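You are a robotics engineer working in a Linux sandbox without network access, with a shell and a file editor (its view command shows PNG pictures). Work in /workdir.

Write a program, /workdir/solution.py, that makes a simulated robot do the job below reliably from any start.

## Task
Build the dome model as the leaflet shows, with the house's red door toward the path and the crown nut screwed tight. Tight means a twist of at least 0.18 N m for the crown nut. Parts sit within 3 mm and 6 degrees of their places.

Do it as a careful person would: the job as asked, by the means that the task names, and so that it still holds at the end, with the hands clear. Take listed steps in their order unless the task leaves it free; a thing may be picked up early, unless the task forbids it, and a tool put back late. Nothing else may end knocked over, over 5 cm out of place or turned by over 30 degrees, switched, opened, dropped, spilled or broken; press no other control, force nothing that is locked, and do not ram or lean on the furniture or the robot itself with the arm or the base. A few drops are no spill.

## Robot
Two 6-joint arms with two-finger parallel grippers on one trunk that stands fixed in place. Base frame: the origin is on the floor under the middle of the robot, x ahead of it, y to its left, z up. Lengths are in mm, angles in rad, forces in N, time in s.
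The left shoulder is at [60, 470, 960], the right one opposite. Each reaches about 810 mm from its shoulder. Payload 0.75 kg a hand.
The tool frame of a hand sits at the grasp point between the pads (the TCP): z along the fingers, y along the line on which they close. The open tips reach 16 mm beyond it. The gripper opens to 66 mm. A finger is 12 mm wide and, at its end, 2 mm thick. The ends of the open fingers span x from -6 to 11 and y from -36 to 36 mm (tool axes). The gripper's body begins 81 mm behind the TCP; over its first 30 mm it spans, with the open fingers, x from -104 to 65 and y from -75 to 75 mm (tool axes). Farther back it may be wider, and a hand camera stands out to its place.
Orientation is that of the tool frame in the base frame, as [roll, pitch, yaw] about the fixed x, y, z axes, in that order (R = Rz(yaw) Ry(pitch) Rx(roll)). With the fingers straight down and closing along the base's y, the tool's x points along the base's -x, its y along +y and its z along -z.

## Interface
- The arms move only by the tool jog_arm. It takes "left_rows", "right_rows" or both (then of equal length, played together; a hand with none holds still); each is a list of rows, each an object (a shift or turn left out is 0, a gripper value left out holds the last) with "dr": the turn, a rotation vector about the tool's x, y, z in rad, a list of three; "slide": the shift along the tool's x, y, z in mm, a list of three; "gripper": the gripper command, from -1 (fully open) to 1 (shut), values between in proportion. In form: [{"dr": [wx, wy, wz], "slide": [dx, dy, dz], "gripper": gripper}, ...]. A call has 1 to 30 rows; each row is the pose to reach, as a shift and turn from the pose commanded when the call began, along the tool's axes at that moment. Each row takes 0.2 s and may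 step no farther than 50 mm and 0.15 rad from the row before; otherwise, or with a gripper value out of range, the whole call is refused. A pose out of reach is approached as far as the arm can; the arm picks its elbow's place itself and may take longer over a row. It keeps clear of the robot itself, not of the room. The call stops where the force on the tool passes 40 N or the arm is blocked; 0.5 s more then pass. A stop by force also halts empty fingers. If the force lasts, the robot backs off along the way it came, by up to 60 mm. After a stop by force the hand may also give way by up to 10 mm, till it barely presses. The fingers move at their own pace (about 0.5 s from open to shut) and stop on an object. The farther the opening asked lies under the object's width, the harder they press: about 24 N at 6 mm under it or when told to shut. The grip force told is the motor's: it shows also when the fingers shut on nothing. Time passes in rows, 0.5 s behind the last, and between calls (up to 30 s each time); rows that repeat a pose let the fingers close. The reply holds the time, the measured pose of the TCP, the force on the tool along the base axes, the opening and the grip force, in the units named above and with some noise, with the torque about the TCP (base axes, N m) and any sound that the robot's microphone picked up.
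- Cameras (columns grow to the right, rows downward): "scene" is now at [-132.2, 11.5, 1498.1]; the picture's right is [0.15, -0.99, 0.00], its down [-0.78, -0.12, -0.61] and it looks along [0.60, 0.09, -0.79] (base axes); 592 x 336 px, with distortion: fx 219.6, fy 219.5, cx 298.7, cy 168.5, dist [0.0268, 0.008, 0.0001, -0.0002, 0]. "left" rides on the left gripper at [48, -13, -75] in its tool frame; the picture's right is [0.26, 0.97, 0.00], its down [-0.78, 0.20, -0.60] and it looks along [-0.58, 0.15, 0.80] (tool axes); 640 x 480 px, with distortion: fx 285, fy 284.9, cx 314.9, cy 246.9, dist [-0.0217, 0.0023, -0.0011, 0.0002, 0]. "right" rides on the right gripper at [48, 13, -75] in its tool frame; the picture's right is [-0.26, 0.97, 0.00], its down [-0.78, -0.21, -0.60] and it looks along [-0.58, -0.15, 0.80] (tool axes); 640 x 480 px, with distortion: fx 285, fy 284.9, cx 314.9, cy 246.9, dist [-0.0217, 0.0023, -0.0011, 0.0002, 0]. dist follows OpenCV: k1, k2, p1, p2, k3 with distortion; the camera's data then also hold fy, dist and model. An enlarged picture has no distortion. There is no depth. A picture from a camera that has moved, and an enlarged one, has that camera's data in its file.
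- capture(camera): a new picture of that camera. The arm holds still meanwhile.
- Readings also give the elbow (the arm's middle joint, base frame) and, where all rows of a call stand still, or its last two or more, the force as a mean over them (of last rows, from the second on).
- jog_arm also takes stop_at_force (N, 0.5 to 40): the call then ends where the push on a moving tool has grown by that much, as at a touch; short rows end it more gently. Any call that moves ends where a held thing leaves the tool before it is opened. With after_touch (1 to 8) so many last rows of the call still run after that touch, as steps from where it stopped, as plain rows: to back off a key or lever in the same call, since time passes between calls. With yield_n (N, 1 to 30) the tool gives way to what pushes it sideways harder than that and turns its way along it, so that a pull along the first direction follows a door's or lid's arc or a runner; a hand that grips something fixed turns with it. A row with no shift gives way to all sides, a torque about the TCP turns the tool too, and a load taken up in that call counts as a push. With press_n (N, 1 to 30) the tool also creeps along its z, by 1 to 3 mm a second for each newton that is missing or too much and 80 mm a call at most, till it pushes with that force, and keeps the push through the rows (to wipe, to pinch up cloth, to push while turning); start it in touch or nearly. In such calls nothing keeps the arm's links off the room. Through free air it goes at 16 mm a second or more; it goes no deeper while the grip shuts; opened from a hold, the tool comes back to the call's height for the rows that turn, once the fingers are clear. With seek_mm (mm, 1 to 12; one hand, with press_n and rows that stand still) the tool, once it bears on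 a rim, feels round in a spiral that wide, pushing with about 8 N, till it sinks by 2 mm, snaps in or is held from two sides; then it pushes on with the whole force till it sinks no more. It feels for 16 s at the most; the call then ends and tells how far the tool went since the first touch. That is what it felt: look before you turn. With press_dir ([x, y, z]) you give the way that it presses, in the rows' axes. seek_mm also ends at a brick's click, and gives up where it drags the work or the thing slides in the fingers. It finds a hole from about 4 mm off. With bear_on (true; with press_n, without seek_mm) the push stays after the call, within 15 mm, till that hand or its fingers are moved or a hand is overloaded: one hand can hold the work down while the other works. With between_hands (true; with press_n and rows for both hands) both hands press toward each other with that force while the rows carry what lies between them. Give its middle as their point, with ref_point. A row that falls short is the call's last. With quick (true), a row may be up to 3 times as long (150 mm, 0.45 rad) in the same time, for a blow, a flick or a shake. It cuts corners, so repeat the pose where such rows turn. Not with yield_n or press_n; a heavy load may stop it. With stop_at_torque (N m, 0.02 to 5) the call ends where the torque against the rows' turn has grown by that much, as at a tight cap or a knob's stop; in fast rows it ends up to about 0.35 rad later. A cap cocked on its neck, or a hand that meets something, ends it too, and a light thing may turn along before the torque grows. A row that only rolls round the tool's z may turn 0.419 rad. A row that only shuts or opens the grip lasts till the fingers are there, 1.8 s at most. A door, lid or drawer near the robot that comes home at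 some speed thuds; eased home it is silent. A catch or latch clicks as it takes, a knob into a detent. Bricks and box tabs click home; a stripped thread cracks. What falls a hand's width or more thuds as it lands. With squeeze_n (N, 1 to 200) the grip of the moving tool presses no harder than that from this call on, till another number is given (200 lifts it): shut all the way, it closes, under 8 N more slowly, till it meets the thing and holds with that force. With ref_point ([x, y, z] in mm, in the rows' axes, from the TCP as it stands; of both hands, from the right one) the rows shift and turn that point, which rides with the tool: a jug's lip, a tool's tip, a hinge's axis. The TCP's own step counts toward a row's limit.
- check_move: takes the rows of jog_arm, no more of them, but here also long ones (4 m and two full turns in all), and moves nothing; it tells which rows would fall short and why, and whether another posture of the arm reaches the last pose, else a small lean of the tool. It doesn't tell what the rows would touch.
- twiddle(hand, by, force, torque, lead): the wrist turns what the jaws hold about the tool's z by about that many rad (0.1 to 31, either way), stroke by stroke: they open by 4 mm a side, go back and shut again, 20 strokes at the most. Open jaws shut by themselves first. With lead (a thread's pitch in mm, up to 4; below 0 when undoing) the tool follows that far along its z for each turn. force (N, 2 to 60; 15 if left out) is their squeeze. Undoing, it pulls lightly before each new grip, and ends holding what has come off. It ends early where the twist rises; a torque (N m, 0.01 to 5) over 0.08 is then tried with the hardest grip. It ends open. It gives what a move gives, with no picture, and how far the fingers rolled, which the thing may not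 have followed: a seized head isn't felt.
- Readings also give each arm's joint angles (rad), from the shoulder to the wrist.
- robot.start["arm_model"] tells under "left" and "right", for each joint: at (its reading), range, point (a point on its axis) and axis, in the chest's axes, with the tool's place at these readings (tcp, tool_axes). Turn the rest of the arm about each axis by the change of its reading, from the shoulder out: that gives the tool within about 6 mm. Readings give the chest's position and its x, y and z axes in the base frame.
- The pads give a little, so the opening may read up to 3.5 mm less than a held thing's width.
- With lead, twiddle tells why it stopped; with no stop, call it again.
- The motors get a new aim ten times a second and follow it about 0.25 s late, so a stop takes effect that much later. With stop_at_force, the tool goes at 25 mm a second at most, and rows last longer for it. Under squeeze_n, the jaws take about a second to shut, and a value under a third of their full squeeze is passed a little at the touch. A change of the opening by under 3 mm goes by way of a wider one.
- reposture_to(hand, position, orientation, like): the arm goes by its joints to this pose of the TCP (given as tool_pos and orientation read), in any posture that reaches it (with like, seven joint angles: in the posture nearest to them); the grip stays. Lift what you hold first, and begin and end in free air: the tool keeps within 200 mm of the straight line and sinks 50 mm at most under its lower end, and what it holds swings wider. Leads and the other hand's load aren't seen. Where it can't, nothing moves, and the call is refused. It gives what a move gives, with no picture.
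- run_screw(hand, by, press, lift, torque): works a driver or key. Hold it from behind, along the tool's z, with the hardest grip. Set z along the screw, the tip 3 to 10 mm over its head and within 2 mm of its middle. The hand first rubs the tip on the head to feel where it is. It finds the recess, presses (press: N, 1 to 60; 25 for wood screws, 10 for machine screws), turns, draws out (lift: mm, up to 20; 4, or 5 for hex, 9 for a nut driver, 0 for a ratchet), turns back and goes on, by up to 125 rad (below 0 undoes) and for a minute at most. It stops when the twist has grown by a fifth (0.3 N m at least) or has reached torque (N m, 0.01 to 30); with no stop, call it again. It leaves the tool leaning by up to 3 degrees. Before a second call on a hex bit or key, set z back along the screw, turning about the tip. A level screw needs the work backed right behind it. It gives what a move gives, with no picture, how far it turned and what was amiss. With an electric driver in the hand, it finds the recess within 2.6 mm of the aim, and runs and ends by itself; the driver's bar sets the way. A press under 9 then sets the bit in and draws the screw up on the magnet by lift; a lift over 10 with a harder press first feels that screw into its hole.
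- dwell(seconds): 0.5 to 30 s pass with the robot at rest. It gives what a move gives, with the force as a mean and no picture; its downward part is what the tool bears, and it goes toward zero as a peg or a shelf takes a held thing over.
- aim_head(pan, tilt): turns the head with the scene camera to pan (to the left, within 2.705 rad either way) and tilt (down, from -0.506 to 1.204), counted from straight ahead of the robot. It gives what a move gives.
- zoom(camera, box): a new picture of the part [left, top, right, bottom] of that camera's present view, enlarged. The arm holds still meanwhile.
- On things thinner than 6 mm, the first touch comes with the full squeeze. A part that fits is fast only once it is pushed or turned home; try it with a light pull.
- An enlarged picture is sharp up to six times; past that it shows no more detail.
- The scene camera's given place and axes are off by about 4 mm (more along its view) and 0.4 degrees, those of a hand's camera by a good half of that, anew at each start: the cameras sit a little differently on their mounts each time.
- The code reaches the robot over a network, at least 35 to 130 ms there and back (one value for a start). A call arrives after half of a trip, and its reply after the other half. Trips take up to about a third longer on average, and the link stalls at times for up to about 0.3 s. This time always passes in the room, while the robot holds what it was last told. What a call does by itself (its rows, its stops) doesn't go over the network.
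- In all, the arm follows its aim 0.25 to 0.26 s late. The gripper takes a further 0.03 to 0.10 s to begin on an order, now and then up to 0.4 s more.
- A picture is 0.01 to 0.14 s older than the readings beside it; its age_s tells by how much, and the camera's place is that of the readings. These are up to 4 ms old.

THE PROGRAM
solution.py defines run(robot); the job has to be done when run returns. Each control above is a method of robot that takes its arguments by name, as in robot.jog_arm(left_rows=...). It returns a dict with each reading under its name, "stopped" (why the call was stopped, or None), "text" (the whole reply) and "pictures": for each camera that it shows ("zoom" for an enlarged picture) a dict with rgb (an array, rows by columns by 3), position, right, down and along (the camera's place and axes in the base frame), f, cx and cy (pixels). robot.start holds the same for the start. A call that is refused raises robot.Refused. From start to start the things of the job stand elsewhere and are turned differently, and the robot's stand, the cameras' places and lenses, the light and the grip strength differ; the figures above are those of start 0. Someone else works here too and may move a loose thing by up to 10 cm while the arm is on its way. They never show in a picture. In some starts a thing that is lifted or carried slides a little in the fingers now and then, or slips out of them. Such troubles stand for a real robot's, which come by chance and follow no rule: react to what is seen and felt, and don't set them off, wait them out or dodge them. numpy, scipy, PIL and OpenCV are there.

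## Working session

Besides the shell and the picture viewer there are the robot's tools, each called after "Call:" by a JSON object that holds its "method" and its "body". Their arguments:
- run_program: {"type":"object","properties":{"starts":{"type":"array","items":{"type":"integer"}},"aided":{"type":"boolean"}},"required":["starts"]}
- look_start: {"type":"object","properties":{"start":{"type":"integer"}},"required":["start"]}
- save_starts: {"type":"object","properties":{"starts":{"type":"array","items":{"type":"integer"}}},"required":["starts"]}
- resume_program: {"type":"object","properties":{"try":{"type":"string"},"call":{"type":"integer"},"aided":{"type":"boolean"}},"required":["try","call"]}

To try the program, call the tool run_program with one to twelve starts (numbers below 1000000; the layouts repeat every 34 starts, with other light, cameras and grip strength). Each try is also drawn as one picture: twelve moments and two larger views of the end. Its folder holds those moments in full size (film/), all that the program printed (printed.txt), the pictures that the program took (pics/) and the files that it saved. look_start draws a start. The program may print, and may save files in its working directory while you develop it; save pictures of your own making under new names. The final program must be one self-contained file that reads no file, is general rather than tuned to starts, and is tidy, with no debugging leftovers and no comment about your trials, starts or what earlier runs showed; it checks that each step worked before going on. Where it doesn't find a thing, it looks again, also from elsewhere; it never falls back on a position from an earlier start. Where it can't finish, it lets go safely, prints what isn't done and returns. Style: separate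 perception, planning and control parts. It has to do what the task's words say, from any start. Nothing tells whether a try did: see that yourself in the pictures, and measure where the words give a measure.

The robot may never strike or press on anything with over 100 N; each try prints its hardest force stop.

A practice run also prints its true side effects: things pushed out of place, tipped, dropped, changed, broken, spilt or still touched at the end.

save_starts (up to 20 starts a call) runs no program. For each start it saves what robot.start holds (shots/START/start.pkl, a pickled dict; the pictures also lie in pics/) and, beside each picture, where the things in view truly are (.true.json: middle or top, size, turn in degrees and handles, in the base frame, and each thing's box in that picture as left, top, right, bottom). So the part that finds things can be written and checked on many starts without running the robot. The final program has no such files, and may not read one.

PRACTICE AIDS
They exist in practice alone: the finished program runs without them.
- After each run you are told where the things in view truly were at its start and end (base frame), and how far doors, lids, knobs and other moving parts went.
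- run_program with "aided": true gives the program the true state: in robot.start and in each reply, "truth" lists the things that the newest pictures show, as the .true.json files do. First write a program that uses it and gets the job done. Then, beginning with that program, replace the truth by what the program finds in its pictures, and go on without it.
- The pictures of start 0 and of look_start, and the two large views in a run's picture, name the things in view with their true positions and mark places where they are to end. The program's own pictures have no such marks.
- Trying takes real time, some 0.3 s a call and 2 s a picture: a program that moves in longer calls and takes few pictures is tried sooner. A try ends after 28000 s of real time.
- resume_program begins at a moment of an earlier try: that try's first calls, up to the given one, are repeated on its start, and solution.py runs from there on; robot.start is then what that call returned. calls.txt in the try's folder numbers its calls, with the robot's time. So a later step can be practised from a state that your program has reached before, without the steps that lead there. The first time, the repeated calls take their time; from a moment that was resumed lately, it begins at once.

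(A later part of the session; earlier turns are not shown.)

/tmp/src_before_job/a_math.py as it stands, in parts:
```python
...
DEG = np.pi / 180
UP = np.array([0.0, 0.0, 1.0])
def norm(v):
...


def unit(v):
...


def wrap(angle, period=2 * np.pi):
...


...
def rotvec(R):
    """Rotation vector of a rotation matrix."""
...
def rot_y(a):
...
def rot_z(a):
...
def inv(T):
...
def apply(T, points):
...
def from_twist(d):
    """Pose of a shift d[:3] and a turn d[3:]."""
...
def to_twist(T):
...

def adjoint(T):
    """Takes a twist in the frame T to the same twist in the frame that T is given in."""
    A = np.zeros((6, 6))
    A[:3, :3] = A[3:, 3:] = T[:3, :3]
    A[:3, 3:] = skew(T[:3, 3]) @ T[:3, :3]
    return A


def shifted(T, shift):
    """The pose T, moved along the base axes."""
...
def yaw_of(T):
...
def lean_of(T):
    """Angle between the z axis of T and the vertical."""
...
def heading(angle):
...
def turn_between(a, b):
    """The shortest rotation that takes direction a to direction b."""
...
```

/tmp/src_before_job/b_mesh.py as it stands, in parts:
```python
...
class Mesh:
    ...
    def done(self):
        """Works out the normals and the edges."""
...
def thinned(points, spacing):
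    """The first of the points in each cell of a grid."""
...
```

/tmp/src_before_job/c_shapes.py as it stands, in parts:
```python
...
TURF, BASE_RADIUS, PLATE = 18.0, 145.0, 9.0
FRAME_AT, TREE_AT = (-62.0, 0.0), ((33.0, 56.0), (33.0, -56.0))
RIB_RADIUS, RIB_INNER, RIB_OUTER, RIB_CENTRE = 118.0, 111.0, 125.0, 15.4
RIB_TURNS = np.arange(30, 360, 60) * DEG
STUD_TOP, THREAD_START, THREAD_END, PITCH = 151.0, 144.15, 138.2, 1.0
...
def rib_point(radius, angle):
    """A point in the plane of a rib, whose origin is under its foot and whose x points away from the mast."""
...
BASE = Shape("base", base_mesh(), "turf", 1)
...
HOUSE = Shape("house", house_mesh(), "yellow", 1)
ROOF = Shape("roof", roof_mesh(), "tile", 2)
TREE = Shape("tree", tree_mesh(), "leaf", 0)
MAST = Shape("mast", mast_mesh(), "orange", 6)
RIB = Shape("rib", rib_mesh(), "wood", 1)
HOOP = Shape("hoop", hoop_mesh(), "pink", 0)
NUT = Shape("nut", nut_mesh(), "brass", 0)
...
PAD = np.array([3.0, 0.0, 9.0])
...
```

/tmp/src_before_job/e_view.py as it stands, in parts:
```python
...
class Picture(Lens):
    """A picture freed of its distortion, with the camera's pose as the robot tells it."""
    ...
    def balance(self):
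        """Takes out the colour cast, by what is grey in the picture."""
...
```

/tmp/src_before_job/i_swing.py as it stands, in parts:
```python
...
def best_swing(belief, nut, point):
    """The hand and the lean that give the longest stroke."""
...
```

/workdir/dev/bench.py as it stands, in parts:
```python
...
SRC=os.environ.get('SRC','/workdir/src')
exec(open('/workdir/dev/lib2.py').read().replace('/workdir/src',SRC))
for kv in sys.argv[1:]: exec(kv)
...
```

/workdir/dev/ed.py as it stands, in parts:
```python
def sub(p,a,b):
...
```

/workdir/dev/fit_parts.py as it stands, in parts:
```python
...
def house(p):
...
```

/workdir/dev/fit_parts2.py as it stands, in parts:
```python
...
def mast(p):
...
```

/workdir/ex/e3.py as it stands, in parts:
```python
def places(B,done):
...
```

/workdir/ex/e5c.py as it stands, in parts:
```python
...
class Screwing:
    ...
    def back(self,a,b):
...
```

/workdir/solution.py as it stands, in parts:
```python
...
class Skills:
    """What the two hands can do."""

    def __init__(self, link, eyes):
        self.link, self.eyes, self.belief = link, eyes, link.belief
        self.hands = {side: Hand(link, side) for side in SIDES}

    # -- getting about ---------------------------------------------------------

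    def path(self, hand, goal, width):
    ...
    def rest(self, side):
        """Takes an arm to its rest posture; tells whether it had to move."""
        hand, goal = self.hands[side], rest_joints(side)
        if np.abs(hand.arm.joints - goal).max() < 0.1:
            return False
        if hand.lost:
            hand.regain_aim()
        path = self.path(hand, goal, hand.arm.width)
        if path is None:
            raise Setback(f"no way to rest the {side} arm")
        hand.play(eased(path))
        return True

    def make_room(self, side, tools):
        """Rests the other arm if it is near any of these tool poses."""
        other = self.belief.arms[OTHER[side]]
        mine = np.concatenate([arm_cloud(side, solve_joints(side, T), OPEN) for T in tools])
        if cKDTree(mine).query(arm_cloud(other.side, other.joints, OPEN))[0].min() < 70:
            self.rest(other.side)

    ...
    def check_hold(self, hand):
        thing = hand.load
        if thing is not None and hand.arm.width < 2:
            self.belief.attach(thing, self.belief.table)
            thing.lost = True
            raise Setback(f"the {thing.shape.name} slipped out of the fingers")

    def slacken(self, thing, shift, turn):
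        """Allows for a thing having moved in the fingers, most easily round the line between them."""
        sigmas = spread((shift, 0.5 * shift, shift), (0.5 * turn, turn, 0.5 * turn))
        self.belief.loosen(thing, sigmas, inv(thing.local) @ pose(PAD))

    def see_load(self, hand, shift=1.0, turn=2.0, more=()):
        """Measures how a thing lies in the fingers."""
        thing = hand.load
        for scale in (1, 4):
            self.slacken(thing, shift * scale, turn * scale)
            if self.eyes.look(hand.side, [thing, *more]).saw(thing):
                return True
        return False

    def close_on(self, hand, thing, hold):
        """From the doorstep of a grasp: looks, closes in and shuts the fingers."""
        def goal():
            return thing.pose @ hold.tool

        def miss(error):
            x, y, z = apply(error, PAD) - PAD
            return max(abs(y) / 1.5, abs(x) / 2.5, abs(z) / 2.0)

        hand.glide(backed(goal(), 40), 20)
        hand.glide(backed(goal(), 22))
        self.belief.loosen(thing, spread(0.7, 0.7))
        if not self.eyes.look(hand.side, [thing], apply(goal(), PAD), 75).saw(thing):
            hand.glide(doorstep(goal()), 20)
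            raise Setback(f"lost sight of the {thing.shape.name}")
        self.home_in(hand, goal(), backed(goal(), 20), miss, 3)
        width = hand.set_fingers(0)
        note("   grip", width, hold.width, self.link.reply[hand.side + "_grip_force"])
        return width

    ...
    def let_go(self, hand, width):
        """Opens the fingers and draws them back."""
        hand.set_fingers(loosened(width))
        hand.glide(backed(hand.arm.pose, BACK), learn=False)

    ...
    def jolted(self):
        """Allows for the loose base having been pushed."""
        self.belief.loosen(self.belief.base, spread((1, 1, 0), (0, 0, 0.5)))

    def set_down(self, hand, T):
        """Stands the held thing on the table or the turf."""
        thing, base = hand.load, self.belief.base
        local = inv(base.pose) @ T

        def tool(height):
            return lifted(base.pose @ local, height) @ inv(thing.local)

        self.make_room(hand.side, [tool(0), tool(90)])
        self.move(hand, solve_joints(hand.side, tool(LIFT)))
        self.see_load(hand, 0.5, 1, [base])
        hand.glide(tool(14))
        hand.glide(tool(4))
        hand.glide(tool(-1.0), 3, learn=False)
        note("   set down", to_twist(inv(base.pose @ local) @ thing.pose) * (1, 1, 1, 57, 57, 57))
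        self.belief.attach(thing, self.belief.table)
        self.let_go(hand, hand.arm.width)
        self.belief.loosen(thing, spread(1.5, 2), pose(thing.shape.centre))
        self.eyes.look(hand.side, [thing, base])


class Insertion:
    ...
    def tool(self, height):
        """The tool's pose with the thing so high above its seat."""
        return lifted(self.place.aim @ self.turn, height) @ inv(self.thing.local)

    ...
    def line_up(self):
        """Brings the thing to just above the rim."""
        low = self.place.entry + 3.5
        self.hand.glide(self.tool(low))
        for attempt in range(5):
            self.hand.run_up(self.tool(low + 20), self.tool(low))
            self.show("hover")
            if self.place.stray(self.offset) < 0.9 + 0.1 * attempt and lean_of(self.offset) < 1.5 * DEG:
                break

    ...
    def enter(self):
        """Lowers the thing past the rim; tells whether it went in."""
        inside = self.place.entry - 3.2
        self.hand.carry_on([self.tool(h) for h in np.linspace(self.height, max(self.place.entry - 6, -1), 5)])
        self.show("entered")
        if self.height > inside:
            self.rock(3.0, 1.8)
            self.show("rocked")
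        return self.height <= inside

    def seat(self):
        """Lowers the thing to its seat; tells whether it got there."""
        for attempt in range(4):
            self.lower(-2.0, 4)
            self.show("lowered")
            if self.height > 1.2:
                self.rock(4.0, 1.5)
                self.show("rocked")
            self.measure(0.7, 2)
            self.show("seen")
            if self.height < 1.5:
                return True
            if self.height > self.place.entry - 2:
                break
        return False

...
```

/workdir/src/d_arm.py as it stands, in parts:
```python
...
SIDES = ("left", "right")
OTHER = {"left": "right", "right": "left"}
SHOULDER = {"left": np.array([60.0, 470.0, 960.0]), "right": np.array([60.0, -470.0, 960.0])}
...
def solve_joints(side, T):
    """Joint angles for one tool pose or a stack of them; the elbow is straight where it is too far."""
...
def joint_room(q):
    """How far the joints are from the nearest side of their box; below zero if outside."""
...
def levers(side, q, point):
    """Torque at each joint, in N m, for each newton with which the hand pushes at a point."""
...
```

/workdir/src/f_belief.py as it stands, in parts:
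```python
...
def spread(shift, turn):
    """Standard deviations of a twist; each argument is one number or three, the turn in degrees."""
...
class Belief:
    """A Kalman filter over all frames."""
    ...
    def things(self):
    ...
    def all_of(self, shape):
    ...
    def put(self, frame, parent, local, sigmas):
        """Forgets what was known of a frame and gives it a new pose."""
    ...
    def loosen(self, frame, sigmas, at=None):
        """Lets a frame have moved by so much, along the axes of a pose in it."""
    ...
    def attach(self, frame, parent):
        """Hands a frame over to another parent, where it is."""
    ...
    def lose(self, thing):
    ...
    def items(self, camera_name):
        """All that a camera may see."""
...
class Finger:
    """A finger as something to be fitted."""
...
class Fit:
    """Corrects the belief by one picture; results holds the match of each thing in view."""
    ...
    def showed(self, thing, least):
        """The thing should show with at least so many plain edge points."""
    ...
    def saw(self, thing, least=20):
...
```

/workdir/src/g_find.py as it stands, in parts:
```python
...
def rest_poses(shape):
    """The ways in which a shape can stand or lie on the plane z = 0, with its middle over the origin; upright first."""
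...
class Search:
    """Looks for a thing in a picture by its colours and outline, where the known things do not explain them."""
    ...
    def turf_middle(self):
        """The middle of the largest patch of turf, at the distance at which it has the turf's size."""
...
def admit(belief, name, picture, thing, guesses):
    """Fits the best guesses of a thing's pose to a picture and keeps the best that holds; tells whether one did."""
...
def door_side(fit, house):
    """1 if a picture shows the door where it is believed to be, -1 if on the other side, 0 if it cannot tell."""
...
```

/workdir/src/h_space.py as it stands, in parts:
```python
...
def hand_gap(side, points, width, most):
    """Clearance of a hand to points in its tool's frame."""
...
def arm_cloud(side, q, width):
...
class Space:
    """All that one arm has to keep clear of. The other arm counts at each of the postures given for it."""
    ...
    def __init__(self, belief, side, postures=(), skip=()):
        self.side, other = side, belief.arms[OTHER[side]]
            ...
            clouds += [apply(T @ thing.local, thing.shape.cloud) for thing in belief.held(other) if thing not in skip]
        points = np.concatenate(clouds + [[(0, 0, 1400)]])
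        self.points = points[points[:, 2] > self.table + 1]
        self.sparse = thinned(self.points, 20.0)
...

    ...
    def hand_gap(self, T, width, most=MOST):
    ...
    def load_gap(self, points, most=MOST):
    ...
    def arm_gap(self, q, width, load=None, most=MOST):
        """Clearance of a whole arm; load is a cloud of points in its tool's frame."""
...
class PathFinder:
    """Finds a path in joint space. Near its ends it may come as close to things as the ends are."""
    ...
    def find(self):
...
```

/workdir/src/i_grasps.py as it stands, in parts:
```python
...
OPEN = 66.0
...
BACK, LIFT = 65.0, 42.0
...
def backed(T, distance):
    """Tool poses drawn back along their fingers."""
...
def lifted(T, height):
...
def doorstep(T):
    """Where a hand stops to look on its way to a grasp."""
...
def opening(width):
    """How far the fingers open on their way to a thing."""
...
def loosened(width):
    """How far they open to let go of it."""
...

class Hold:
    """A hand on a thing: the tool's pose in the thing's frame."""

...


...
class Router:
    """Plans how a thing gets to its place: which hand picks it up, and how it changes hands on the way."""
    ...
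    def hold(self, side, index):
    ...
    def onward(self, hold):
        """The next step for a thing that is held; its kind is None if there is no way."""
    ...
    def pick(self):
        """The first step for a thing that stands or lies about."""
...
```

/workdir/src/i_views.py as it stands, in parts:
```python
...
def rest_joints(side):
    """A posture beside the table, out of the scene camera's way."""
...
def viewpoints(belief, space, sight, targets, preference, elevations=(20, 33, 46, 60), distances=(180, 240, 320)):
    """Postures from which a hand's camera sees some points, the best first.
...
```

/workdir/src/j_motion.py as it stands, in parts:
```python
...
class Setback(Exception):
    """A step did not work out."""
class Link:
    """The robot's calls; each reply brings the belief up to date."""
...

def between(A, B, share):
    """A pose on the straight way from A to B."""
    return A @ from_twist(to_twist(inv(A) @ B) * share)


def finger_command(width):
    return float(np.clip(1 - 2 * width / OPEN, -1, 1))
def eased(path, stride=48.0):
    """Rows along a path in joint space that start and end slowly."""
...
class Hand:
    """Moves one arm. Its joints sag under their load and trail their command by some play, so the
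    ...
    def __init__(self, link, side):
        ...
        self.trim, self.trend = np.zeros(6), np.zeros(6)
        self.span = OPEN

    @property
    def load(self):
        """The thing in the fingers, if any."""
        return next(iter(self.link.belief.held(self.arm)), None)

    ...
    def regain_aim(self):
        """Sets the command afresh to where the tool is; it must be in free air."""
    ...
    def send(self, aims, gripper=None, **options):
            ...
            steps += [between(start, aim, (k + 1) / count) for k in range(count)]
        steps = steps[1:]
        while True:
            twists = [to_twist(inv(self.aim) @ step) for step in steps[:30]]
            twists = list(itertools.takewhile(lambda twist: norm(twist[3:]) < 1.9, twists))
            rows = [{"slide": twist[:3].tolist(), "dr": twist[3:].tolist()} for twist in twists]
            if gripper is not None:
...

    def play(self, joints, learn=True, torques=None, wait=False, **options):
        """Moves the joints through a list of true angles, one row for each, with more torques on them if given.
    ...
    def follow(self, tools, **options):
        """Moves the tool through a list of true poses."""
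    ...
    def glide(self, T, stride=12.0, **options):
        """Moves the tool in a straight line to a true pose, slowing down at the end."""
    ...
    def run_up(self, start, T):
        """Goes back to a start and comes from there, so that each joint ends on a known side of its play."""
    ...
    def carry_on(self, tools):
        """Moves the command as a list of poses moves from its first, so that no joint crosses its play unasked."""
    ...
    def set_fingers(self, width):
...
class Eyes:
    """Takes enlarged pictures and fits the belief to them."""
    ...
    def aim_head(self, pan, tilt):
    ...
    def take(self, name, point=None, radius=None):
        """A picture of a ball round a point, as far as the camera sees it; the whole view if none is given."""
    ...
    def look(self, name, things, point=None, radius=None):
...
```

```bash
cd /workdir; cat > /tmp/edit2.py <<'P'
import sys; sys.path.insert(0,'/workdir/dev')
from ed import *
sub('src/h_space.py','''        points = np.concatenate(clouds + [[(0, 0, 1400)]])
''','''        points = np.concatenate(clouds + [belief.cameras["scene"].pose[None, :3, 3]])
''')
sub('src/j_motion.py','''def between(A, B, share):
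    """A pose on the straight way from A to B."""
    return A @ from_twist(to_twist(inv(A) @ B) * share)


''','')
sub('src/a_math.py','''def adjoint(T):''','''def between(A, B, share):
    """A pose on the straight way from A to B."""
    return A @ from_twist(to_twist(inv(A) @ B) * share)


def adjoint(T):''')
sub('src/i_grasps.py','''class Hold:''','''def way_out(space, T, width):
    """A pose to which an empty hand can go straight from among things; back along its fingers if that is free."""
    def merit(end):
        joints = solve_joints(space.side, np.array([between(T, end, share) for share in (0.15, 0.3, 0.5, 0.75, 1)]))
        return sum(min(space.arm_gap(q, width, most=4), 4) for q in joints) + 300 * min(joint_room(joints).min(), 0)
    ends = [backed(T, BACK), doorstep(T), backed(T, 30), lifted(T, LIFT)]
    return ends[np.argmax([merit(end) - 2 * k for k, end in enumerate(ends)])]


class Hold:''')
P
python3 /tmp/edit2.py
cat > src/h_places.py <<'P'
# =============================================================================
# Planning: the places of the leaflet
# =============================================================================

EDGE_RADIUS = {HOUSE: 17, ROOF: 14, MAST: 6}


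class Place:
    """Where a part goes: its pose in another thing, and how far above this it meets the rim."""

    def __init__(self, name, shape, parent, local, entry):
        self.name, self.shape, self.parent, self.local, self.entry = name, shape, parent, local, entry

    @property
    def pose(self):
        return self.parent.pose @ self.local

    @property
    def aim(self):
        """The pose in which the part is brought in."""
        return self.pose

    @property
    def marks(self):
        """The things that tell where the place is."""
        return [self.parent, *self.parent.carriers]

    def offset(self, thing):
        """The pose of a thing against this place, but for the thing's symmetry."""
        T = inv(self.pose) @ thing.pose
        period = 2 * np.pi / (thing.shape.symmetry or 3600)
        return T @ pose(R=rot_z(wrap(yaw_of(T), period) - yaw_of(T)))

    def misfit(self, thing):
        """How far a thing is from this place, as a share of the 3 mm and 6 degrees that are allowed."""
        T, centre = self.offset(thing), thing.shape.centre
        return max(norm(apply(T, centre) - centre) / 3, norm(rotvec(T)) / (6 * DEG))

    def stray(self, offset):
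        """How far to the side the part's leading edge is, at an offset from its aim."""
        return norm(offset[:2, 3]) + EDGE_RADIUS.get(self.shape, 0) * abs(yaw_of(offset))


class RibPlace(Place):
    """A rib's foot goes into a socket of the base, its top into a slot of the mast."""

    MOUTH = rib_point(RIB_INNER, np.arccos(24 / RIB_INNER))

    def __init__(self, name, base, mast, turn):
        super().__init__(name, RIB, base, pose(RIB_RADIUS * heading(turn) + TURF * UP, rot_z(turn)), 14.0)
        self.mast = mast

    @property
    def aim(self):
        """Turned toward the slot as it stands, and leaning back so that the foot goes in first."""
        slots = [24 * heading(turn) + 133 * UP for turn in RIB_TURNS]
        slots = apply(inv(self.pose) @ self.mast.pose, slots)
        x, y, _ = slots[np.argmax(slots[:, 0])]
        return self.pose @ pose(R=rot_z(np.clip(y / x, -2.5 * DEG, 2.5 * DEG)) @ rot_y(1.5 * DEG))

    @property
    def marks(self):
        return [self.parent, self.mast]

    def stray(self, offset):
        return max(norm(offset[:2, 3]), 0.8 * abs(apply(offset, self.MOUTH)[1]))


class NutPlace(Place):
    """The nut is set on the start of the thread; it is in its place anywhere down the thread."""

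    def __init__(self, name, mast):
        super().__init__(name, NUT, mast, pose((0, 0, THREAD_START)), STUD_TOP - THREAD_START)

    def offset(self, thing):
        T = super().offset(thing)
        return shifted(T, UP * np.clip(-T[2, 3], 0, THREAD_START - THREAD_END))


def leaflet(belief):
    """The places, in the order of the leaflet's steps; the far ribs come before the near ones."""
    base, (house,), (mast,) = belief.base, belief.all_of(HOUSE), belief.all_of(MAST)
    return [Place("house", HOUSE, base, pose((*FRAME_AT, TURF), rot_z(-np.pi / 2)), 5.5),
            Place("roof", ROOF, house, pose((0, 0, 25.2)), 6.8),
            Place("right tree", TREE, base, pose((*TREE_AT[1], TURF)), 12.5),
            Place("left tree", TREE, base, pose((*TREE_AT[0], TURF)), 12.5),
            Place("mast", MAST, base, pose((0, 0, TURF)), 24),
            *[RibPlace(f"rib {n}", base, mast, turn) for n, turn in enumerate(RIB_TURNS[[5, 0, 4, 1, 3, 2]], 1)],
            Place("hoop", HOOP, base, pose((0, 0, 103.7)), 12),
            NutPlace("crown nut", mast)]
P
cat > src/k_skills.py <<'P'
# =============================================================================
# Control: getting about, picking up and handing over
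# =============================================================================

class Skills:
    """What the two hands can do."""

    def __init__(self, link, eyes):
        self.link, self.eyes, self.belief = link, eyes, link.belief
        self.hands = {side: Hand(link, side) for side in SIDES}

    # -- getting about ---------------------------------------------------------

    def space(self, side):
        return Space(self.belief, side, [self.belief.arms[OTHER[side]].joints])

    def try_move(self, hand, goal, width=None):
        """Takes an arm through free air to some joint angles, if there is a way; its fingers may move meanwhile."""
        if hand.lost:
            hand.regain_aim()
        load = hand.load
        cloud = None if load is None else apply(load.local, thinned(load.shape.cloud, 9.0))
        path = PathFinder(self.space(hand.side), hand.arm.joints, goal, max(width or 0, hand.arm.width), cloud).find()
        if path is not None:
            hand.play(eased(path), gripper=None if width is None else finger_command(width))
            self.check_hold(hand)
        return path is not None

    def move(self, hand, goal, width=None):
        """Likewise; the other arm gives way if it has to."""
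        other = self.hands[OTHER[hand.side]]
        if not self.try_move(hand, goal, width):
            if not (other.load is None and self.rest(other.side) and self.try_move(hand, goal, width)):
                raise Setback(f"there is no way for the {hand.side} arm")

    def rest(self, side):
        """Takes an arm to its rest posture; tells whether it had to move."""
        hand, goal = self.hands[side], rest_joints(side)
        if np.abs(hand.arm.joints - goal).max() < 0.1:
            return False
        if not self.try_move(hand, goal):
            raise Setback(f"there is no way to rest the {side} arm")
        return True

    def make_room(self, side, tools):
        """Rests the other arm if it is near any of these tool poses."""
        other = self.belief.arms[OTHER[side]]
        mine = np.concatenate([arm_cloud(side, solve_joints(side, T), OPEN) for T in tools])
        if cKDTree(mine).query(arm_cloud(other.side, other.joints, OPEN))[0].min() < 70:
            self.rest(other.side)

    def watch(self, side, targets, preference, postures=None, skip=(), **choices):
        """Puts a free hand where its camera sees some points; tells whether it could.

        It keeps clear of the other arm in each of some postures, and looks past it in the first of them.
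        """
        postures = [self.belief.arms[OTHER[side]].joints] if postures is None else postures
        space, sight = Space(self.belief, side, postures), Space(self.belief, side, postures[:1], skip)
        views = viewpoints(self.belief, space, sight, targets, preference, **choices)
        return any(self.try_move(self.hands[side], q, OPEN) for q in itertools.islice(views, 4))

    def withdraw(self, hand):
        """Takes a hand away from whatever it may be touching."""
        space, T, load = self.space(hand.side), hand.arm.pose, hand.load
        if load is not None:
            if min(space.load_gap(apply(load.pose, load.shape.cloud)), space.hand_gap(T, hand.arm.width)) < 12:
                hand.glide(lifted(T, LIFT), 7, learn=False)
        elif hand.gripping or space.hand_gap(T, hand.arm.width) < 12:
            hand.set_fingers(loosened(hand.arm.width))
            hand.glide(way_out(space, T, hand.arm.width), learn=False)

    # -- holding ---------------------------------------------------------------

    def check_hold(self, hand):
        thing = hand.load
        if thing is not None and hand.arm.width < 2:
            self.belief.lose(thing)
            raise Setback(f"the {thing.shape.name} slipped out of the fingers")

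    def slacken(self, thing, shift, turn):
        """Allows for a thing having moved in the fingers, most easily round the line between them."""
        sigmas = spread((shift, 0.5 * shift, shift), (0.5 * turn, turn, 0.5 * turn))
        self.belief.loosen(thing, sigmas, inv(thing.local) @ pose(PAD))

    def jolted(self):
        """Allows for the loose base having been pushed."""
        self.belief.loosen(self.belief.base, spread((1, 1, 0), (0, 0, 0.5)))

    def see_load(self, hand, shift, turn, more=()):
        """Measures how a thing lies in the fingers."""
        self.check_hold(hand)
        thing = hand.load
        for scale in (1, 4):
            self.slacken(thing, shift * scale, turn * scale)
            if self.eyes.look(hand.side, [thing, *more]).saw(thing):
                return True
        return False

    def close_on(self, hand, thing, hold):
        """From the doorstep of a grasp: looks, closes in and shuts the fingers."""
        def goal():
            return thing.pose @ hold.tool

        def on_the_mark():
            return np.all(np.abs(apply(inv(hand.arm.pose) @ goal(), PAD) - PAD) < (2.5, 1.5, 2.0))

        if not self.eyes.look(hand.side, self.belief.things).saw(thing, 14):
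            raise Setback(f"the {hand.side} hand does not see the {thing.shape.name} where it was")
        hand.glide(backed(goal(), 40), 20)
        hand.glide(backed(goal(), 22))
        self.belief.loosen(thing, spread(0.7, 0.7))
        if not self.eyes.look(hand.side, [thing], apply(goal(), PAD), 75).saw(thing):
            raise Setback(f"the {hand.side} hand lost sight of the {thing.shape.name}")
        hand.glide(goal())
        for _ in range(3):
            if not on_the_mark():
                hand.run_up(backed(goal(), 20), goal())
        width = hand.set_fingers(0)
        if not max(hold.width - 6, 2) < width < hold.width + 5:
            raise Setback(f"the {hand.side} fingers did not close on the {thing.shape.name} as planned")
        self.belief.attach(thing, hand.arm)
        hand.span = hold.width

    def let_go(self, hand):
        """Opens the fingers and draws them back."""
        hand.set_fingers(loosened(hand.arm.width))
        hand.glide(backed(hand.arm.pose, BACK), learn=False)

    def pick_up(self, thing, hold):
        hand, T = self.hands[hold.side], thing.pose @ hold.tool
        self.make_room(hand.side, [T, doorstep(T), lifted(T, 80)])
        self.move(hand, solve_joints(hand.side, doorstep(T)), opening(hold.width))
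        self.belief.loosen(thing, spread((2, 2, 0.2), (0.2, 0.2, 2)), inv(thing.pose) @ pose(thing.middle))
        self.close_on(hand, thing, hold)
        hand.glide(lifted(hand.arm.pose, LIFT), 7)
        self.see_load(hand, 1.5, 3)

    def hand_over(self, giver, hold, meeting):
        thing, taker = giver.load, self.hands[hold.side]
        self.make_room(giver.side, [meeting @ inv(thing.local)])
        self.move(giver, solve_joints(giver.side, meeting @ inv(thing.local)))
        self.see_load(giver, 0.5, 1)
        self.move(taker, solve_joints(taker.side, backed(thing.pose @ hold.tool, BACK)), opening(hold.width))
        self.close_on(taker, thing, hold)
        self.let_go(giver)
        self.see_load(taker, 1.5, 3)

    def set_down(self, hand, T):
        """Stands the held thing on the table or the turf."""
        thing, base = hand.load, self.belief.base
        local = inv(base.pose) @ T

        def tool(height):
            return lifted(base.pose @ local, height) @ inv(thing.local)

        self.make_room(hand.side, [tool(0), tool(90)])
        self.move(hand, solve_joints(hand.side, tool(LIFT)))
        self.see_load(hand, 0.5, 1, [base])
        hand.glide(tool(14))
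        hand.glide(tool(4))
        hand.glide(tool(-1.0), 3, learn=False)
        self.belief.attach(thing, self.belief.table)
        self.let_go(hand)
        self.belief.loosen(thing, spread(1.5, 2), pose(thing.shape.centre))
        self.eyes.look(hand.side, [thing, base])
P
cat > src/l_insert.py <<'P'
# =============================================================================
# Control: setting a part into its place
# =============================================================================

class Insertion:
    """Sets the thing in a hand into its place, while the other hand's camera watches from another side."""

    def __init__(self, skills, hand, place, goal):
        self.skills, self.belief, self.hand, self.place, self.thing = skills, skills.belief, hand, place, hand.load
        self.turn = pose(R=rot_z(yaw_of(inv(place.aim) @ goal)))
        self.watcher = "scene"

    def tool(self, height):
        """The tool's pose with the thing so high above its seat."""
        return lifted(self.place.aim @ self.turn, height) @ inv(self.thing.local)

    @property
    def offset(self):
        return inv(self.place.aim @ self.turn) @ self.thing.pose

    @property
    def height(self):
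        return self.thing.pose[2, 3] - self.place.pose[2, 3]

    def post_watcher(self):
        hand, place, T = self.hand, self.place, self.tool(0)
        postures = solve_joints(hand.side, np.array([T, lifted(T, place.entry + 30), backed(T, BACK)]))
        targets = apply(place.aim, [(0, 0, place.entry + 3), (0, 0, place.entry + 14)])
        own = unit((T @ self.belief.cameras[hand.side].local)[:3, 3] - targets[0])
        side = OTHER[hand.side]
        if self.skills.watch(side, targets, lambda ways: 1.5 * (ways @ own) ** 2, postures, [self.thing, place.parent]):
            self.watcher = side
        else:
            self.skills.rest(side)
        self.skills.eyes.look(self.watcher, self.belief.things)

    def measure(self, shift, turn):
        """Measures the held thing against its place with two cameras."""
        thing, place, eyes = self.thing, self.place, self.skills.eyes
        self.skills.check_hold(self.hand)
        for scale in (1, 4):
            self.skills.slacken(thing, scale * shift, scale * turn)
            fits = [eyes.look(self.hand.side, [thing, *place.marks])]
            middle = (apply(place.pose, UP * place.entry) + thing.middle) / 2
            fits.append(eyes.look(self.watcher, [thing, *place.marks], middle, max(0.8 * thing.shape.radius, 42)))
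            if any(fit.saw(thing) for fit in fits) and any(fit.saw(mark) for fit in fits for mark in place.marks):
                return
            self.skills.jolted()
        raise Setback(f"the {thing.shape.name} and its place do not show as expected")

    def line_up(self):
        """Brings the thing to just above the rim."""
        low = self.place.entry + 3.5
        self.hand.glide(self.tool(low))
        for attempt in range(5):
            self.hand.run_up(self.tool(low + 20), self.tool(low))
            if self.place.stray(self.offset) < 0.9 + 0.1 * attempt and lean_of(self.offset) < 1.5 * DEG:
                break

    def lower(self, height, stride):
        count = int(abs(self.height - height) / stride) + 1
        self.hand.follow([self.tool(h) for h in np.linspace(self.height, height, count + 1)[1:]], learn=False)

    def rock(self, down, sideways):
        self.hand.rock(self.tool(self.height - 2), self.thing.pose[:3, 3], down, sideways)
        self.skills.jolted()

    def enter(self):
        """Lowers the thing past the rim; tells whether it went in."""
        inside = self.place.entry - 3.2
        self.hand.carry_on([self.tool(h) for h in np.linspace(self.height, max(self.place.entry - 6, -1), 5)])
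        if self.height > inside:
            self.rock(3.0, 1.8)
        return self.height <= inside

    def seat(self):
        """Lowers the thing to its seat; tells whether it got there."""
        for _ in range(4):
            self.lower(-2.0, 4)
            if self.height > 1.2:
                self.rock(4.0, 1.5)
            self.measure(0.7, 2)
            if not 1.5 < self.height < self.place.entry - 2:
                break
        return self.height <= 1.5

    def release(self):
        """Lets go, and looks how the thing sits."""
        skills, place, thing = self.skills, self.place, self.thing
        drop = max(self.height, 0)
        self.belief.put(thing, place.parent, place.local @ self.turn, np.zeros(6))
        skills.let_go(self.hand)
        skills.jolted()
        for scale in (1, 3):
            self.belief.loosen(thing, scale * spread((0.6, 0.6, 1 + 0.6 * drop), 1.5))
            fits = [skills.eyes.look(name, [thing, *place.marks], thing.middle, thing.shape.radius + 35)
                    for name in (self.hand.side, self.watcher)]
            if any(fit.saw(thing) for fit in fits):
                return
        raise Setback(f"the {thing.shape.name} does not show in its place")

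    def run(self):
        skills, hand, place = self.skills, self.hand, self.place
        skills.make_room(hand.side, [self.tool(0), self.tool(90)])
        skills.move(hand, solve_joints(hand.side, self.tool(place.entry + 34)))
        skills.see_load(hand, 0.5, 1, [self.belief.base])
        self.post_watcher()
        for attempt in range(4):
            hand.glide(self.tool(place.entry + 20), learn=not attempt)
            self.measure(*((0.7, 2) if attempt else (0.3, 0.5)))
            self.line_up()
            if self.enter() and (self.seat() or (attempt and self.height < place.entry - 4)):
                return self.release()
        raise Setback(f"the {self.thing.shape.name} does not go in")
P
cat > src/m_screw.py <<'P'
# =============================================================================
# Control: screwing the nut tight
# =============================================================================

class Screwing:
    """Runs the nut down the stud stroke by stroke, and tightens it.

    The fingers squeeze so that they slip on the nut well above the twist asked for, but before the model turns along.
    """

    SQUEEZE, TIGHT, GAP = 24, 0.3, 38.0

    def __init__(self, skills, nut):
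        self.skills, self.belief, self.nut, self.mast = skills, skills.belief, nut, nut.parent
        self.swing = best_swing(self.belief, nut, apply(self.mast.pose, THREAD_END * UP))
        self.hand, self.watcher, self.turn = skills.hands[self.swing.side], "scene", self.swing.first

    @property
    def point(self):
        """The underside of the nut, on the axis on which the mast belongs."""
        return np.append(apply(self.belief.base.pose, (TURF + THREAD_END) * UP)[:2], self.nut.pose[2, 3])

    @property
    def thread_left(self):
        """The angle by which the nut is still short of its seat."""
        return (self.nut.local[2, 3] - THREAD_END) / PITCH * 2 * np.pi

    @property
    def twist(self):
        """The twist on the nut, from the share of it that the last joint bears."""
        torque = self.skills.link.reply[self.hand.side + "_ft_torque"]
        return -(self.hand.arm.pose[:3, 2] @ torque) / np.cos(self.swing.lean)

    def tool(self, turn, lift=0.0):
        return self.swing.tools(self.point + lift * UP, [turn])[0]

    def arc(self, end, lift=0.0):
        turns = np.linspace(self.turn, end, int(abs(end - self.turn) / (3 * DEG)) + 2)
        return solve_joints(self.hand.side, self.swing.tools(self.point + lift * UP, turns))

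    def measure(self, names):
        """Looks how far down the nut is."""
        belief = self.belief
        self.skills.jolted()
        belief.loosen(self.nut, spread((0.1, 0.1, 0.5), 0.1))
        belief.loosen(self.mast, spread((0.1, 0.1, 0.5), (0.7, 0.7, 2)))
        for rib in belief.all_of(RIB):
            belief.loosen(rib, spread(0.2, 0.5))
        dome = [thing for thing in belief.things if thing.shape in (BASE, MAST, RIB, HOOP, NUT)]
        fits = [self.skills.eyes.look(name, dome, self.nut.middle, 110) for name in names]
        return any(fit.saw(self.nut, 14) for fit in fits)

    def get_ready(self):
        skills, swing, hand = self.skills, self.swing, self.hand
        if swing.angle < 20 * DEG:
            raise Setback("no hand can turn the nut")
        tools = np.array([self.tool(turn) for turn in np.linspace(swing.last, swing.first, 5)])
        skills.make_room(hand.side, tools)
        skills.move(hand, solve_joints(hand.side, self.tool(swing.last, 35)), self.GAP)
        self.turn, side = swing.last, OTHER[hand.side]
        if skills.watch(side, apply(self.nut.pose, [2 * UP, 8 * UP]), lambda ways: 2 * ways[:, 2],
                        solve_joints(hand.side, tools), [self.nut, self.mast], elevations=(10, 20, 33)):
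            self.watcher = side
        else:
            skills.rest(side)
        for name in (self.watcher, hand.side):
            skills.eyes.look(name, self.belief.things)
        hand.glide(self.tool(self.turn, 18))
        if not self.measure([hand.side, self.watcher]):
            raise Setback("the nut does not show on the stud")

    def swing_back(self, turn):
        """Opens the fingers, takes them back over the nut and lowers them round it."""
        hand = self.hand
        descent = solve_joints(hand.side, np.array([self.tool(turn, lift) for lift in (18, 12, 7, 3, 0)]))
        hand.play([*eased([hand.arm.joints, *self.arc(turn, 18)]), *descent], wait=True, gripper=finger_command(self.GAP))
        self.turn = turn
        for _ in range(4):
            miss = apply(hand.arm.pose, PAD) - apply(self.tool(turn), PAD)
            if -2 < miss[2] < 3 and norm(miss[:2]) < 2.5:
                return
            hand.run_up(self.tool(turn, 18), self.tool(turn))
        raise Setback("the fingers do not get round the nut")

    def stroke(self, angle):
        """Grips the nut and turns it, bearing down lightly."""
        hand, rows = self.hand, eased(self.arc(self.turn - angle), 30)
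        rows = np.concatenate([rows, rows[-1:], rows[-1:]])
        torques = np.array([levers(hand.side, q, self.point) @ (-2.5 * UP) for q in rows])
        self.turn -= angle
        hand.play(rows, learn=False, torques=torques, wait=not hand.gripping, gripper=1, squeeze_n=self.SQUEEZE)
        if not 20 < hand.arm.width < 30:
            raise Setback("the fingers came off the nut")
        self.nut.local = shifted(self.nut.local, -UP * np.clip(self.thread_left, 0, angle) * PITCH / (2 * np.pi))

    def feel(self):
        """Turns on in small steps; tells whether the twist rose before the stroke ran out."""
        while self.turn - self.swing.last > 5 * DEG:
            self.stroke(min(8 * DEG, self.turn - self.swing.last))
            if self.twist > self.TIGHT:
                return True
        return False

    def run(self):
        """Ends when the twist has been felt with two grips and the nut is seen on its seat."""
        self.get_ready()
        swing, felt, blind = self.swing, 0, 0
        for _ in range(int((self.thread_left + 6 * np.pi) / swing.angle) + 4):
            free = 0 if felt else min(self.thread_left - 0.8 * np.pi, swing.angle)
            self.swing_back(swing.first if free > 0 else min(swing.first, swing.last + 120 * DEG))
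            if free > 10 * DEG:
                self.stroke(free)
            rose = self.feel()
            blind = 0 if self.measure([self.watcher]) else blind + 1
            felt = felt + rose if self.thread_left < 1.2 * np.pi else 0
            if felt == 2:
                self.hand.set_fingers(self.GAP)
                return self.hand.glide(self.tool(self.turn, 35), learn=False)
            if blind > 2:
                raise Setback("the nut does not show on the stud")
        raise Setback("the nut does not come tight")
P
cat > src/n_survey.py <<'P'
# =============================================================================
# Control: taking stock
# =============================================================================

class Survey:
    """Finds the things: with the scene camera first, with the hands' cameras where that does not do."""

    HEAD_AIMS = ((0.0, 0.85), (0.6, 0.85), (-0.6, 0.85), (0.0, 0.5))
    DISTRICTS = ((-40, 330, 0), (-40, -330, 0))
    SCAN = ((0, 0), (-60, 280), (-60, -280), (-190, 0), (-60, 520), (-60, -520), (140, 150), (140, -150))

    def __init__(self, skills):
        self.skills, self.eyes, self.belief = skills, skills.eyes, skills.belief
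        self.haunts = {}

    def find_base(self):
        """Finds the base, and by its size the height of the table."""
        belief = self.belief
        for pan, tilt in self.HEAD_AIMS:
            self.eyes.aim_head(pan, tilt)
            middle = Search(belief, "scene", self.eyes.take("scene")).turf_middle()
            if middle is not None:
                ray = unit(belief.cameras["scene"].pose[:3, 3] - middle)
                belief.put(belief.table, None, pose(middle - TURF * UP), np.zeros(6))
                belief.loosen(belief.table, spread((0, 0, 30), 0), pose(R=turn_between(UP, ray)))
                if self.try_spot("scene", belief.base, middle):
                    return self.eyes.look("scene", [belief.base], middle, 1.1 * BASE_RADIUS)
        raise Setback("the base was not found")

    def try_spot(self, name, thing, spot):
        """Looks closely at a spot for a thing; one that was never handled is taken to stand upright."""
        picture = self.eyes.take(name, spot, 1.2 * thing.shape.radius + 25)
        rests = rest_poses(thing.shape)[:None if thing in self.haunts else 1]
        return admit(self.belief, name, picture, thing, Search(self.belief, name, picture).guesses(thing, spot, rests))

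    def try_haunts(self, name, thing):
        """Looks for a thing in the places that it came from and was going to."""
        for parent, local in self.haunts.get(thing, ()):
            T = parent.pose @ local
            picture = self.eyes.take(name, apply(T, thing.shape.centre), 1.2 * thing.shape.radius + 25)
            if admit(self.belief, name, picture, thing, [(1.0, T)]):
                return True
        return False

    def search(self, name, point=None, radius=None):
        """Looks for all that is missing in one view."""
        picture = self.eyes.look(name, self.belief.things, point, radius).picture
        for thing in self.belief.missing:
            spots = Search(self.belief, name, picture).spots(thing.shape)
            any(self.try_spot(name, thing, spot) for spot in spots[:4])

    def approach(self, targets, preference, **choices):
        """Brings the nearer free hand to where its camera sees some points; gives its side, or None."""
        for side in sorted(SIDES, key=lambda side: norm(targets[0] - SHOULDER[side])):
            if self.skills.hands[side].load is None and self.skills.watch(side, targets, preference, **choices):
                return side
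        return None

    def look_closely(self, thing, preference=lambda ways: np.zeros(len(ways)), **choices):
        targets = apply(thing.pose, thing.shape.cloud[::len(thing.shape.cloud) // 9])
        return self.approach(targets, preference, skip=[thing], **choices)

    def find_missing(self):
        belief, sought = self.belief, self.belief.missing
        for thing in sought:
            self.try_haunts("scene", thing)
        for point in apply(belief.table.pose, self.DISTRICTS):
            if belief.missing:
                self.search("scene", point, 260)
        for x, y in self.SCAN:
            if belief.missing:
                side = self.approach(apply(belief.table.pose, [(x, y, 30)]), lambda ways: ways[:, 0],
                                     elevations=(55, 70), distances=(330,), skip=belief.kit)
                if side is not None:
                    self.search(side)
        for thing in sought:
            if thing.found and thing in self.haunts:
                self.second_look(thing)
            if thing.found and thing.shape is HOUSE:
                self.find_door(thing)

    def second_look(self, thing):
        """A thing that has fallen may lie in any way; a hand's camera tells which."""
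        side = self.look_closely(thing, elevations=(46, 60))
        if side is not None:
            self.eyes.look(side, [other for other in self.belief.things if other is not thing])
            T, middle = thing.pose, thing.middle
            self.belief.lose(thing)
            picture = self.eyes.take(side, middle, 1.2 * thing.shape.radius + 25)
            guesses = Search(self.belief, side, picture).guesses(thing, middle, rest_poses(thing.shape))
            admit(self.belief, side, picture, thing, guesses + [(max(score for score, _ in guesses), T)])

    def find_door(self, house):
        """Makes sure which long side of the house has the door."""
        side = door_side(self.eyes.look("scene", [house], house.middle, 55), house)
        for sign in (-1, 1):
            name = side == 0 and self.look_closely(house, lambda ways: -3 * sign * ways @ house.pose[:3, 1])
            if name:
                self.eyes.look(name, self.belief.things)
                side = door_side(self.eyes.look(name, [house], house.middle, 55), house)
        if side < 0:
            self.belief.put(house, house.parent, house.local @ pose(R=rot_z(np.pi)), spread((2, 2, 1), (1, 1, 2)))

    def confirm(self, name, thing):
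        """Looks closely at a thing where it is believed to be; it is lost if it should show there and does not."""
        for shift in (1, 5):
            self.belief.loosen(thing, spread((shift, shift, 0), (0, 0, shift)), inv(thing.pose) @ pose(thing.middle))
            fit = self.eyes.look(name, [thing], thing.middle, thing.shape.radius + 25)
            if fit.saw(thing, 14) or not fit.showed(thing, 14):
                return
        self.belief.lose(thing)

    def take_stock(self, doubtful=()):
        """Looks whether the loose things are where they were, and finds those that are not."""
        belief = self.belief
        fits = [self.eyes.look("scene", belief.things, point, 260) for point in apply(belief.table.pose, self.DISTRICTS)]
        for thing in belief.kit:
            loose = thing.parent is belief.table and not any(fit.saw(thing, 10) for fit in fits)
            if thing.known and (loose or thing in doubtful):
                self.confirm("scene", thing)
        if belief.missing:
            for side in SIDES:
                self.skills.rest(side)
            self.find_missing()
P
cat > src/o_job.py <<'P'
# =============================================================================
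# Control: the job
# =============================================================================

class Job:
    """Works through the leaflet; after a setback it takes stock and goes on from what it finds."""

    PATIENCE = 7

    def __init__(self, robot):
        reply = robot.dwell(seconds=1.5)
        lenses = {side: Picture(robot.capture(camera=side)["pictures"][side]).balance() for side in SIDES}
        self.belief = Belief(reply, lenses)
        link = Link(robot, self.belief, reply)
        self.eyes = Eyes(link, lenses)
        self.skills = Skills(link, self.eyes)
        self.survey = Survey(self.skills)
        self.places, self.filled, self.tight = leaflet(self.belief), {}, False
        self.part, self.failed = None, {thing: [] for thing in self.belief.kit}

    def begin(self):
        """Sees where the fingers are in each hand's camera, takes the arms out of the way and finds the things."""
        for side, hand in self.skills.hands.items():
            Fit(self.belief, side, self.eyes.lenses[side]).run([Finger(hand.arm, sign) for sign in (1, -1)])
            hand.regain_aim()
            hand.play(eased([hand.arm.joints, hand.arm.joints - 0.1 * np.eye(6)[1], rest_joints(side)]))
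        self.survey.find_base()
        self.survey.find_missing()

    def holder(self, thing):
        return next((hand for hand in self.skills.hands.values() if hand.load is thing), None)

    def review(self):
        """Brings the list of filled places up to date with what has been seen."""
        for place in self.places:
            thing = self.filled.pop(place, None)
            for other in self.belief.all_of(place.shape):
                limit = 0.93 if other is thing else 0.75
                if other.known and place.parent.known and not self.holder(other) and place.misfit(other) < limit:
                    self.filled[place] = other
                    if other.parent is not place.parent:
                        self.belief.attach(other, place.parent)

    def next_place(self):
        """The first empty place; a part that is already in a hand goes first."""
        empty = [place for place in self.places if place not in self.filled]
        held = [hand.load.shape for hand in self.skills.hands.values() if hand.load is not None]
        return min(empty, key=lambda place: place.shape not in held, default=None)

    def choose_part(self, place):
        """The part for a place: one in a hand, in its way, or astray, before those that wait; from right to left."""
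        spare = [thing for thing in self.belief.all_of(place.shape) if thing.known and thing not in self.filled.values()]
        if not spare or not place.parent.known:
            raise Setback(f"a part for the {place.name} was not found")
        return min(spare, key=lambda thing: (not self.holder(thing), norm(place.offset(thing)[:3, 3]) > 30,
                                             thing not in self.survey.haunts, thing.pose[1, 3]))

    def fill(self, place):
        """Takes a part to a place, from hand to hand if need be."""
        skills, thing = self.skills, self.choose_part(place)
        self.part = thing
        origin = self.survey.haunts.get(thing, [(thing.parent, thing.local)])[0]
        self.survey.haunts[thing] = [origin, (place.parent, place.local)]
        for _ in range(7):
            hand, router = self.holder(thing), Router(self.belief, thing, place.aim, self.failed[thing])
            step = router.pick() if hand is None else router.onward(hand.hold)
            if step.kind is None:
                raise Setback(f"there is no way to take the {thing.shape.name} to its place")
            self.failed[thing].append(step.hold or hand.hold)
            if step.kind == "pick":
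                skills.pick_up(thing, step.hold)
            elif step.kind == "hand over":
                skills.hand_over(hand, step.hold, step.at)
            elif step.kind == "set down":
                skills.set_down(hand, step.at)
            else:
                Insertion(skills, hand, place, step.at).run()
                break
            self.failed[thing].pop()
        self.review()
        if place not in self.filled:
            raise Setback(f"the {place.name} does not sit right")

    def recover(self):
        """After a setback: gets the hands clear and takes stock."""
        hands = list(self.skills.hands.values())
        for hand in hands:
            if hand.load is not None and hand.arm.width < 2:
                self.belief.lose(hand.load)
        for hand in sorted(hands, key=lambda hand: hand.load is not None):
            self.skills.withdraw(hand)
        for hand in sorted(hands, key=lambda hand: hand.load is not None):
            self.skills.rest(hand.side)
        self.survey.take_stock([] if self.holder(self.part) else [self.part])
        self.review()

    def inspect(self):
        """Measures all the parts that are in their places anew, with each hand's camera."""
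        belief, parts = self.belief, list(self.filled.values())
        self.skills.jolted()
        for thing in parts:
            belief.loosen(thing, spread(0.7, 1.0))
        for side, sign in zip(SIDES, (1, -1)):
            targets = apply(belief.base.pose, [(0, 0, 80)])
            if self.skills.watch(side, targets, lambda ways: -2 * ways @ (-0.6, 0.8 * sign, 0), skip=belief.kit,
                                 elevations=(20, 33), distances=(320,)):
                self.eyes.look(side, belief.things)
                self.eyes.look(side, [belief.base, *parts], targets[0], 150)
        self.review()

    def work(self):
        """Does the next step; tells whether there was one."""
        place = self.next_place()
        if place is not None and place.shape is NUT:
            self.inspect()
            place = self.next_place()
        if place is not None:
            self.tight = False
            if not self.holder(self.part):
                self.survey.take_stock()
            self.fill(place)
        elif not self.tight:
            self.part = self.filled[self.places[-1]]
            Screwing(self.skills, self.part).run()
            self.tight = True
            self.inspect()
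        else:
            return False
        return True

    def run(self):
        setbacks, shaken = {}, False
        self.begin()
        while True:
            try:
                if shaken:
                    self.recover()
                shaken = False
                if not self.work():
                    return
            except Setback as setback:
                print("Setback:", setback)
                shaken, place = True, self.next_place()
                setbacks[place] = setbacks.get(place, 0) + 1
                if setbacks[place] > self.PATIENCE:
                    return

    def finish(self):
        """Puts down what the hands hold, takes them clear and tells what is not done."""
        for hand in self.skills.hands.values():
            self.skills.withdraw(hand)
            self.skills.rest(hand.side)
        undone = [place.name for place in self.places if place not in self.filled]
        undone += [] if self.tight else ["tightening the nut"]
        print("Not done: " + ", ".join(undone) if undone else "The model is built and the crown nut is tight.")


def run(robot):
    job = Job(robot)
    job.run()
    job.finish()
P
cat > /tmp/edit3.py <<'P'
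import sys; sys.path.insert(0,'/workdir/dev')
from ed import *
sub('src/j_motion.py','        self.span = OPEN\n','        self.span, self.gripping = OPEN, False\n')
sub('src/j_motion.py','''        steps = steps[1:]
        while True:''','''        steps = steps[1:]
        if gripper is not None:
            self.gripping = gripper == 1
            options.setdefault("squeeze_n", 200)
        while True:''')
sub('src/j_motion.py','''        """The thing in the fingers, if any."""
        return next(iter(self.link.belief.held(self.arm)), None)''','''        """The thing in the fingers, if any."""
        return next(iter(self.link.belief.held(self.arm)), None)''')
P
python3 /tmp/edit3.py; dev/mk.sh
```

```text
2951 solution.py
```

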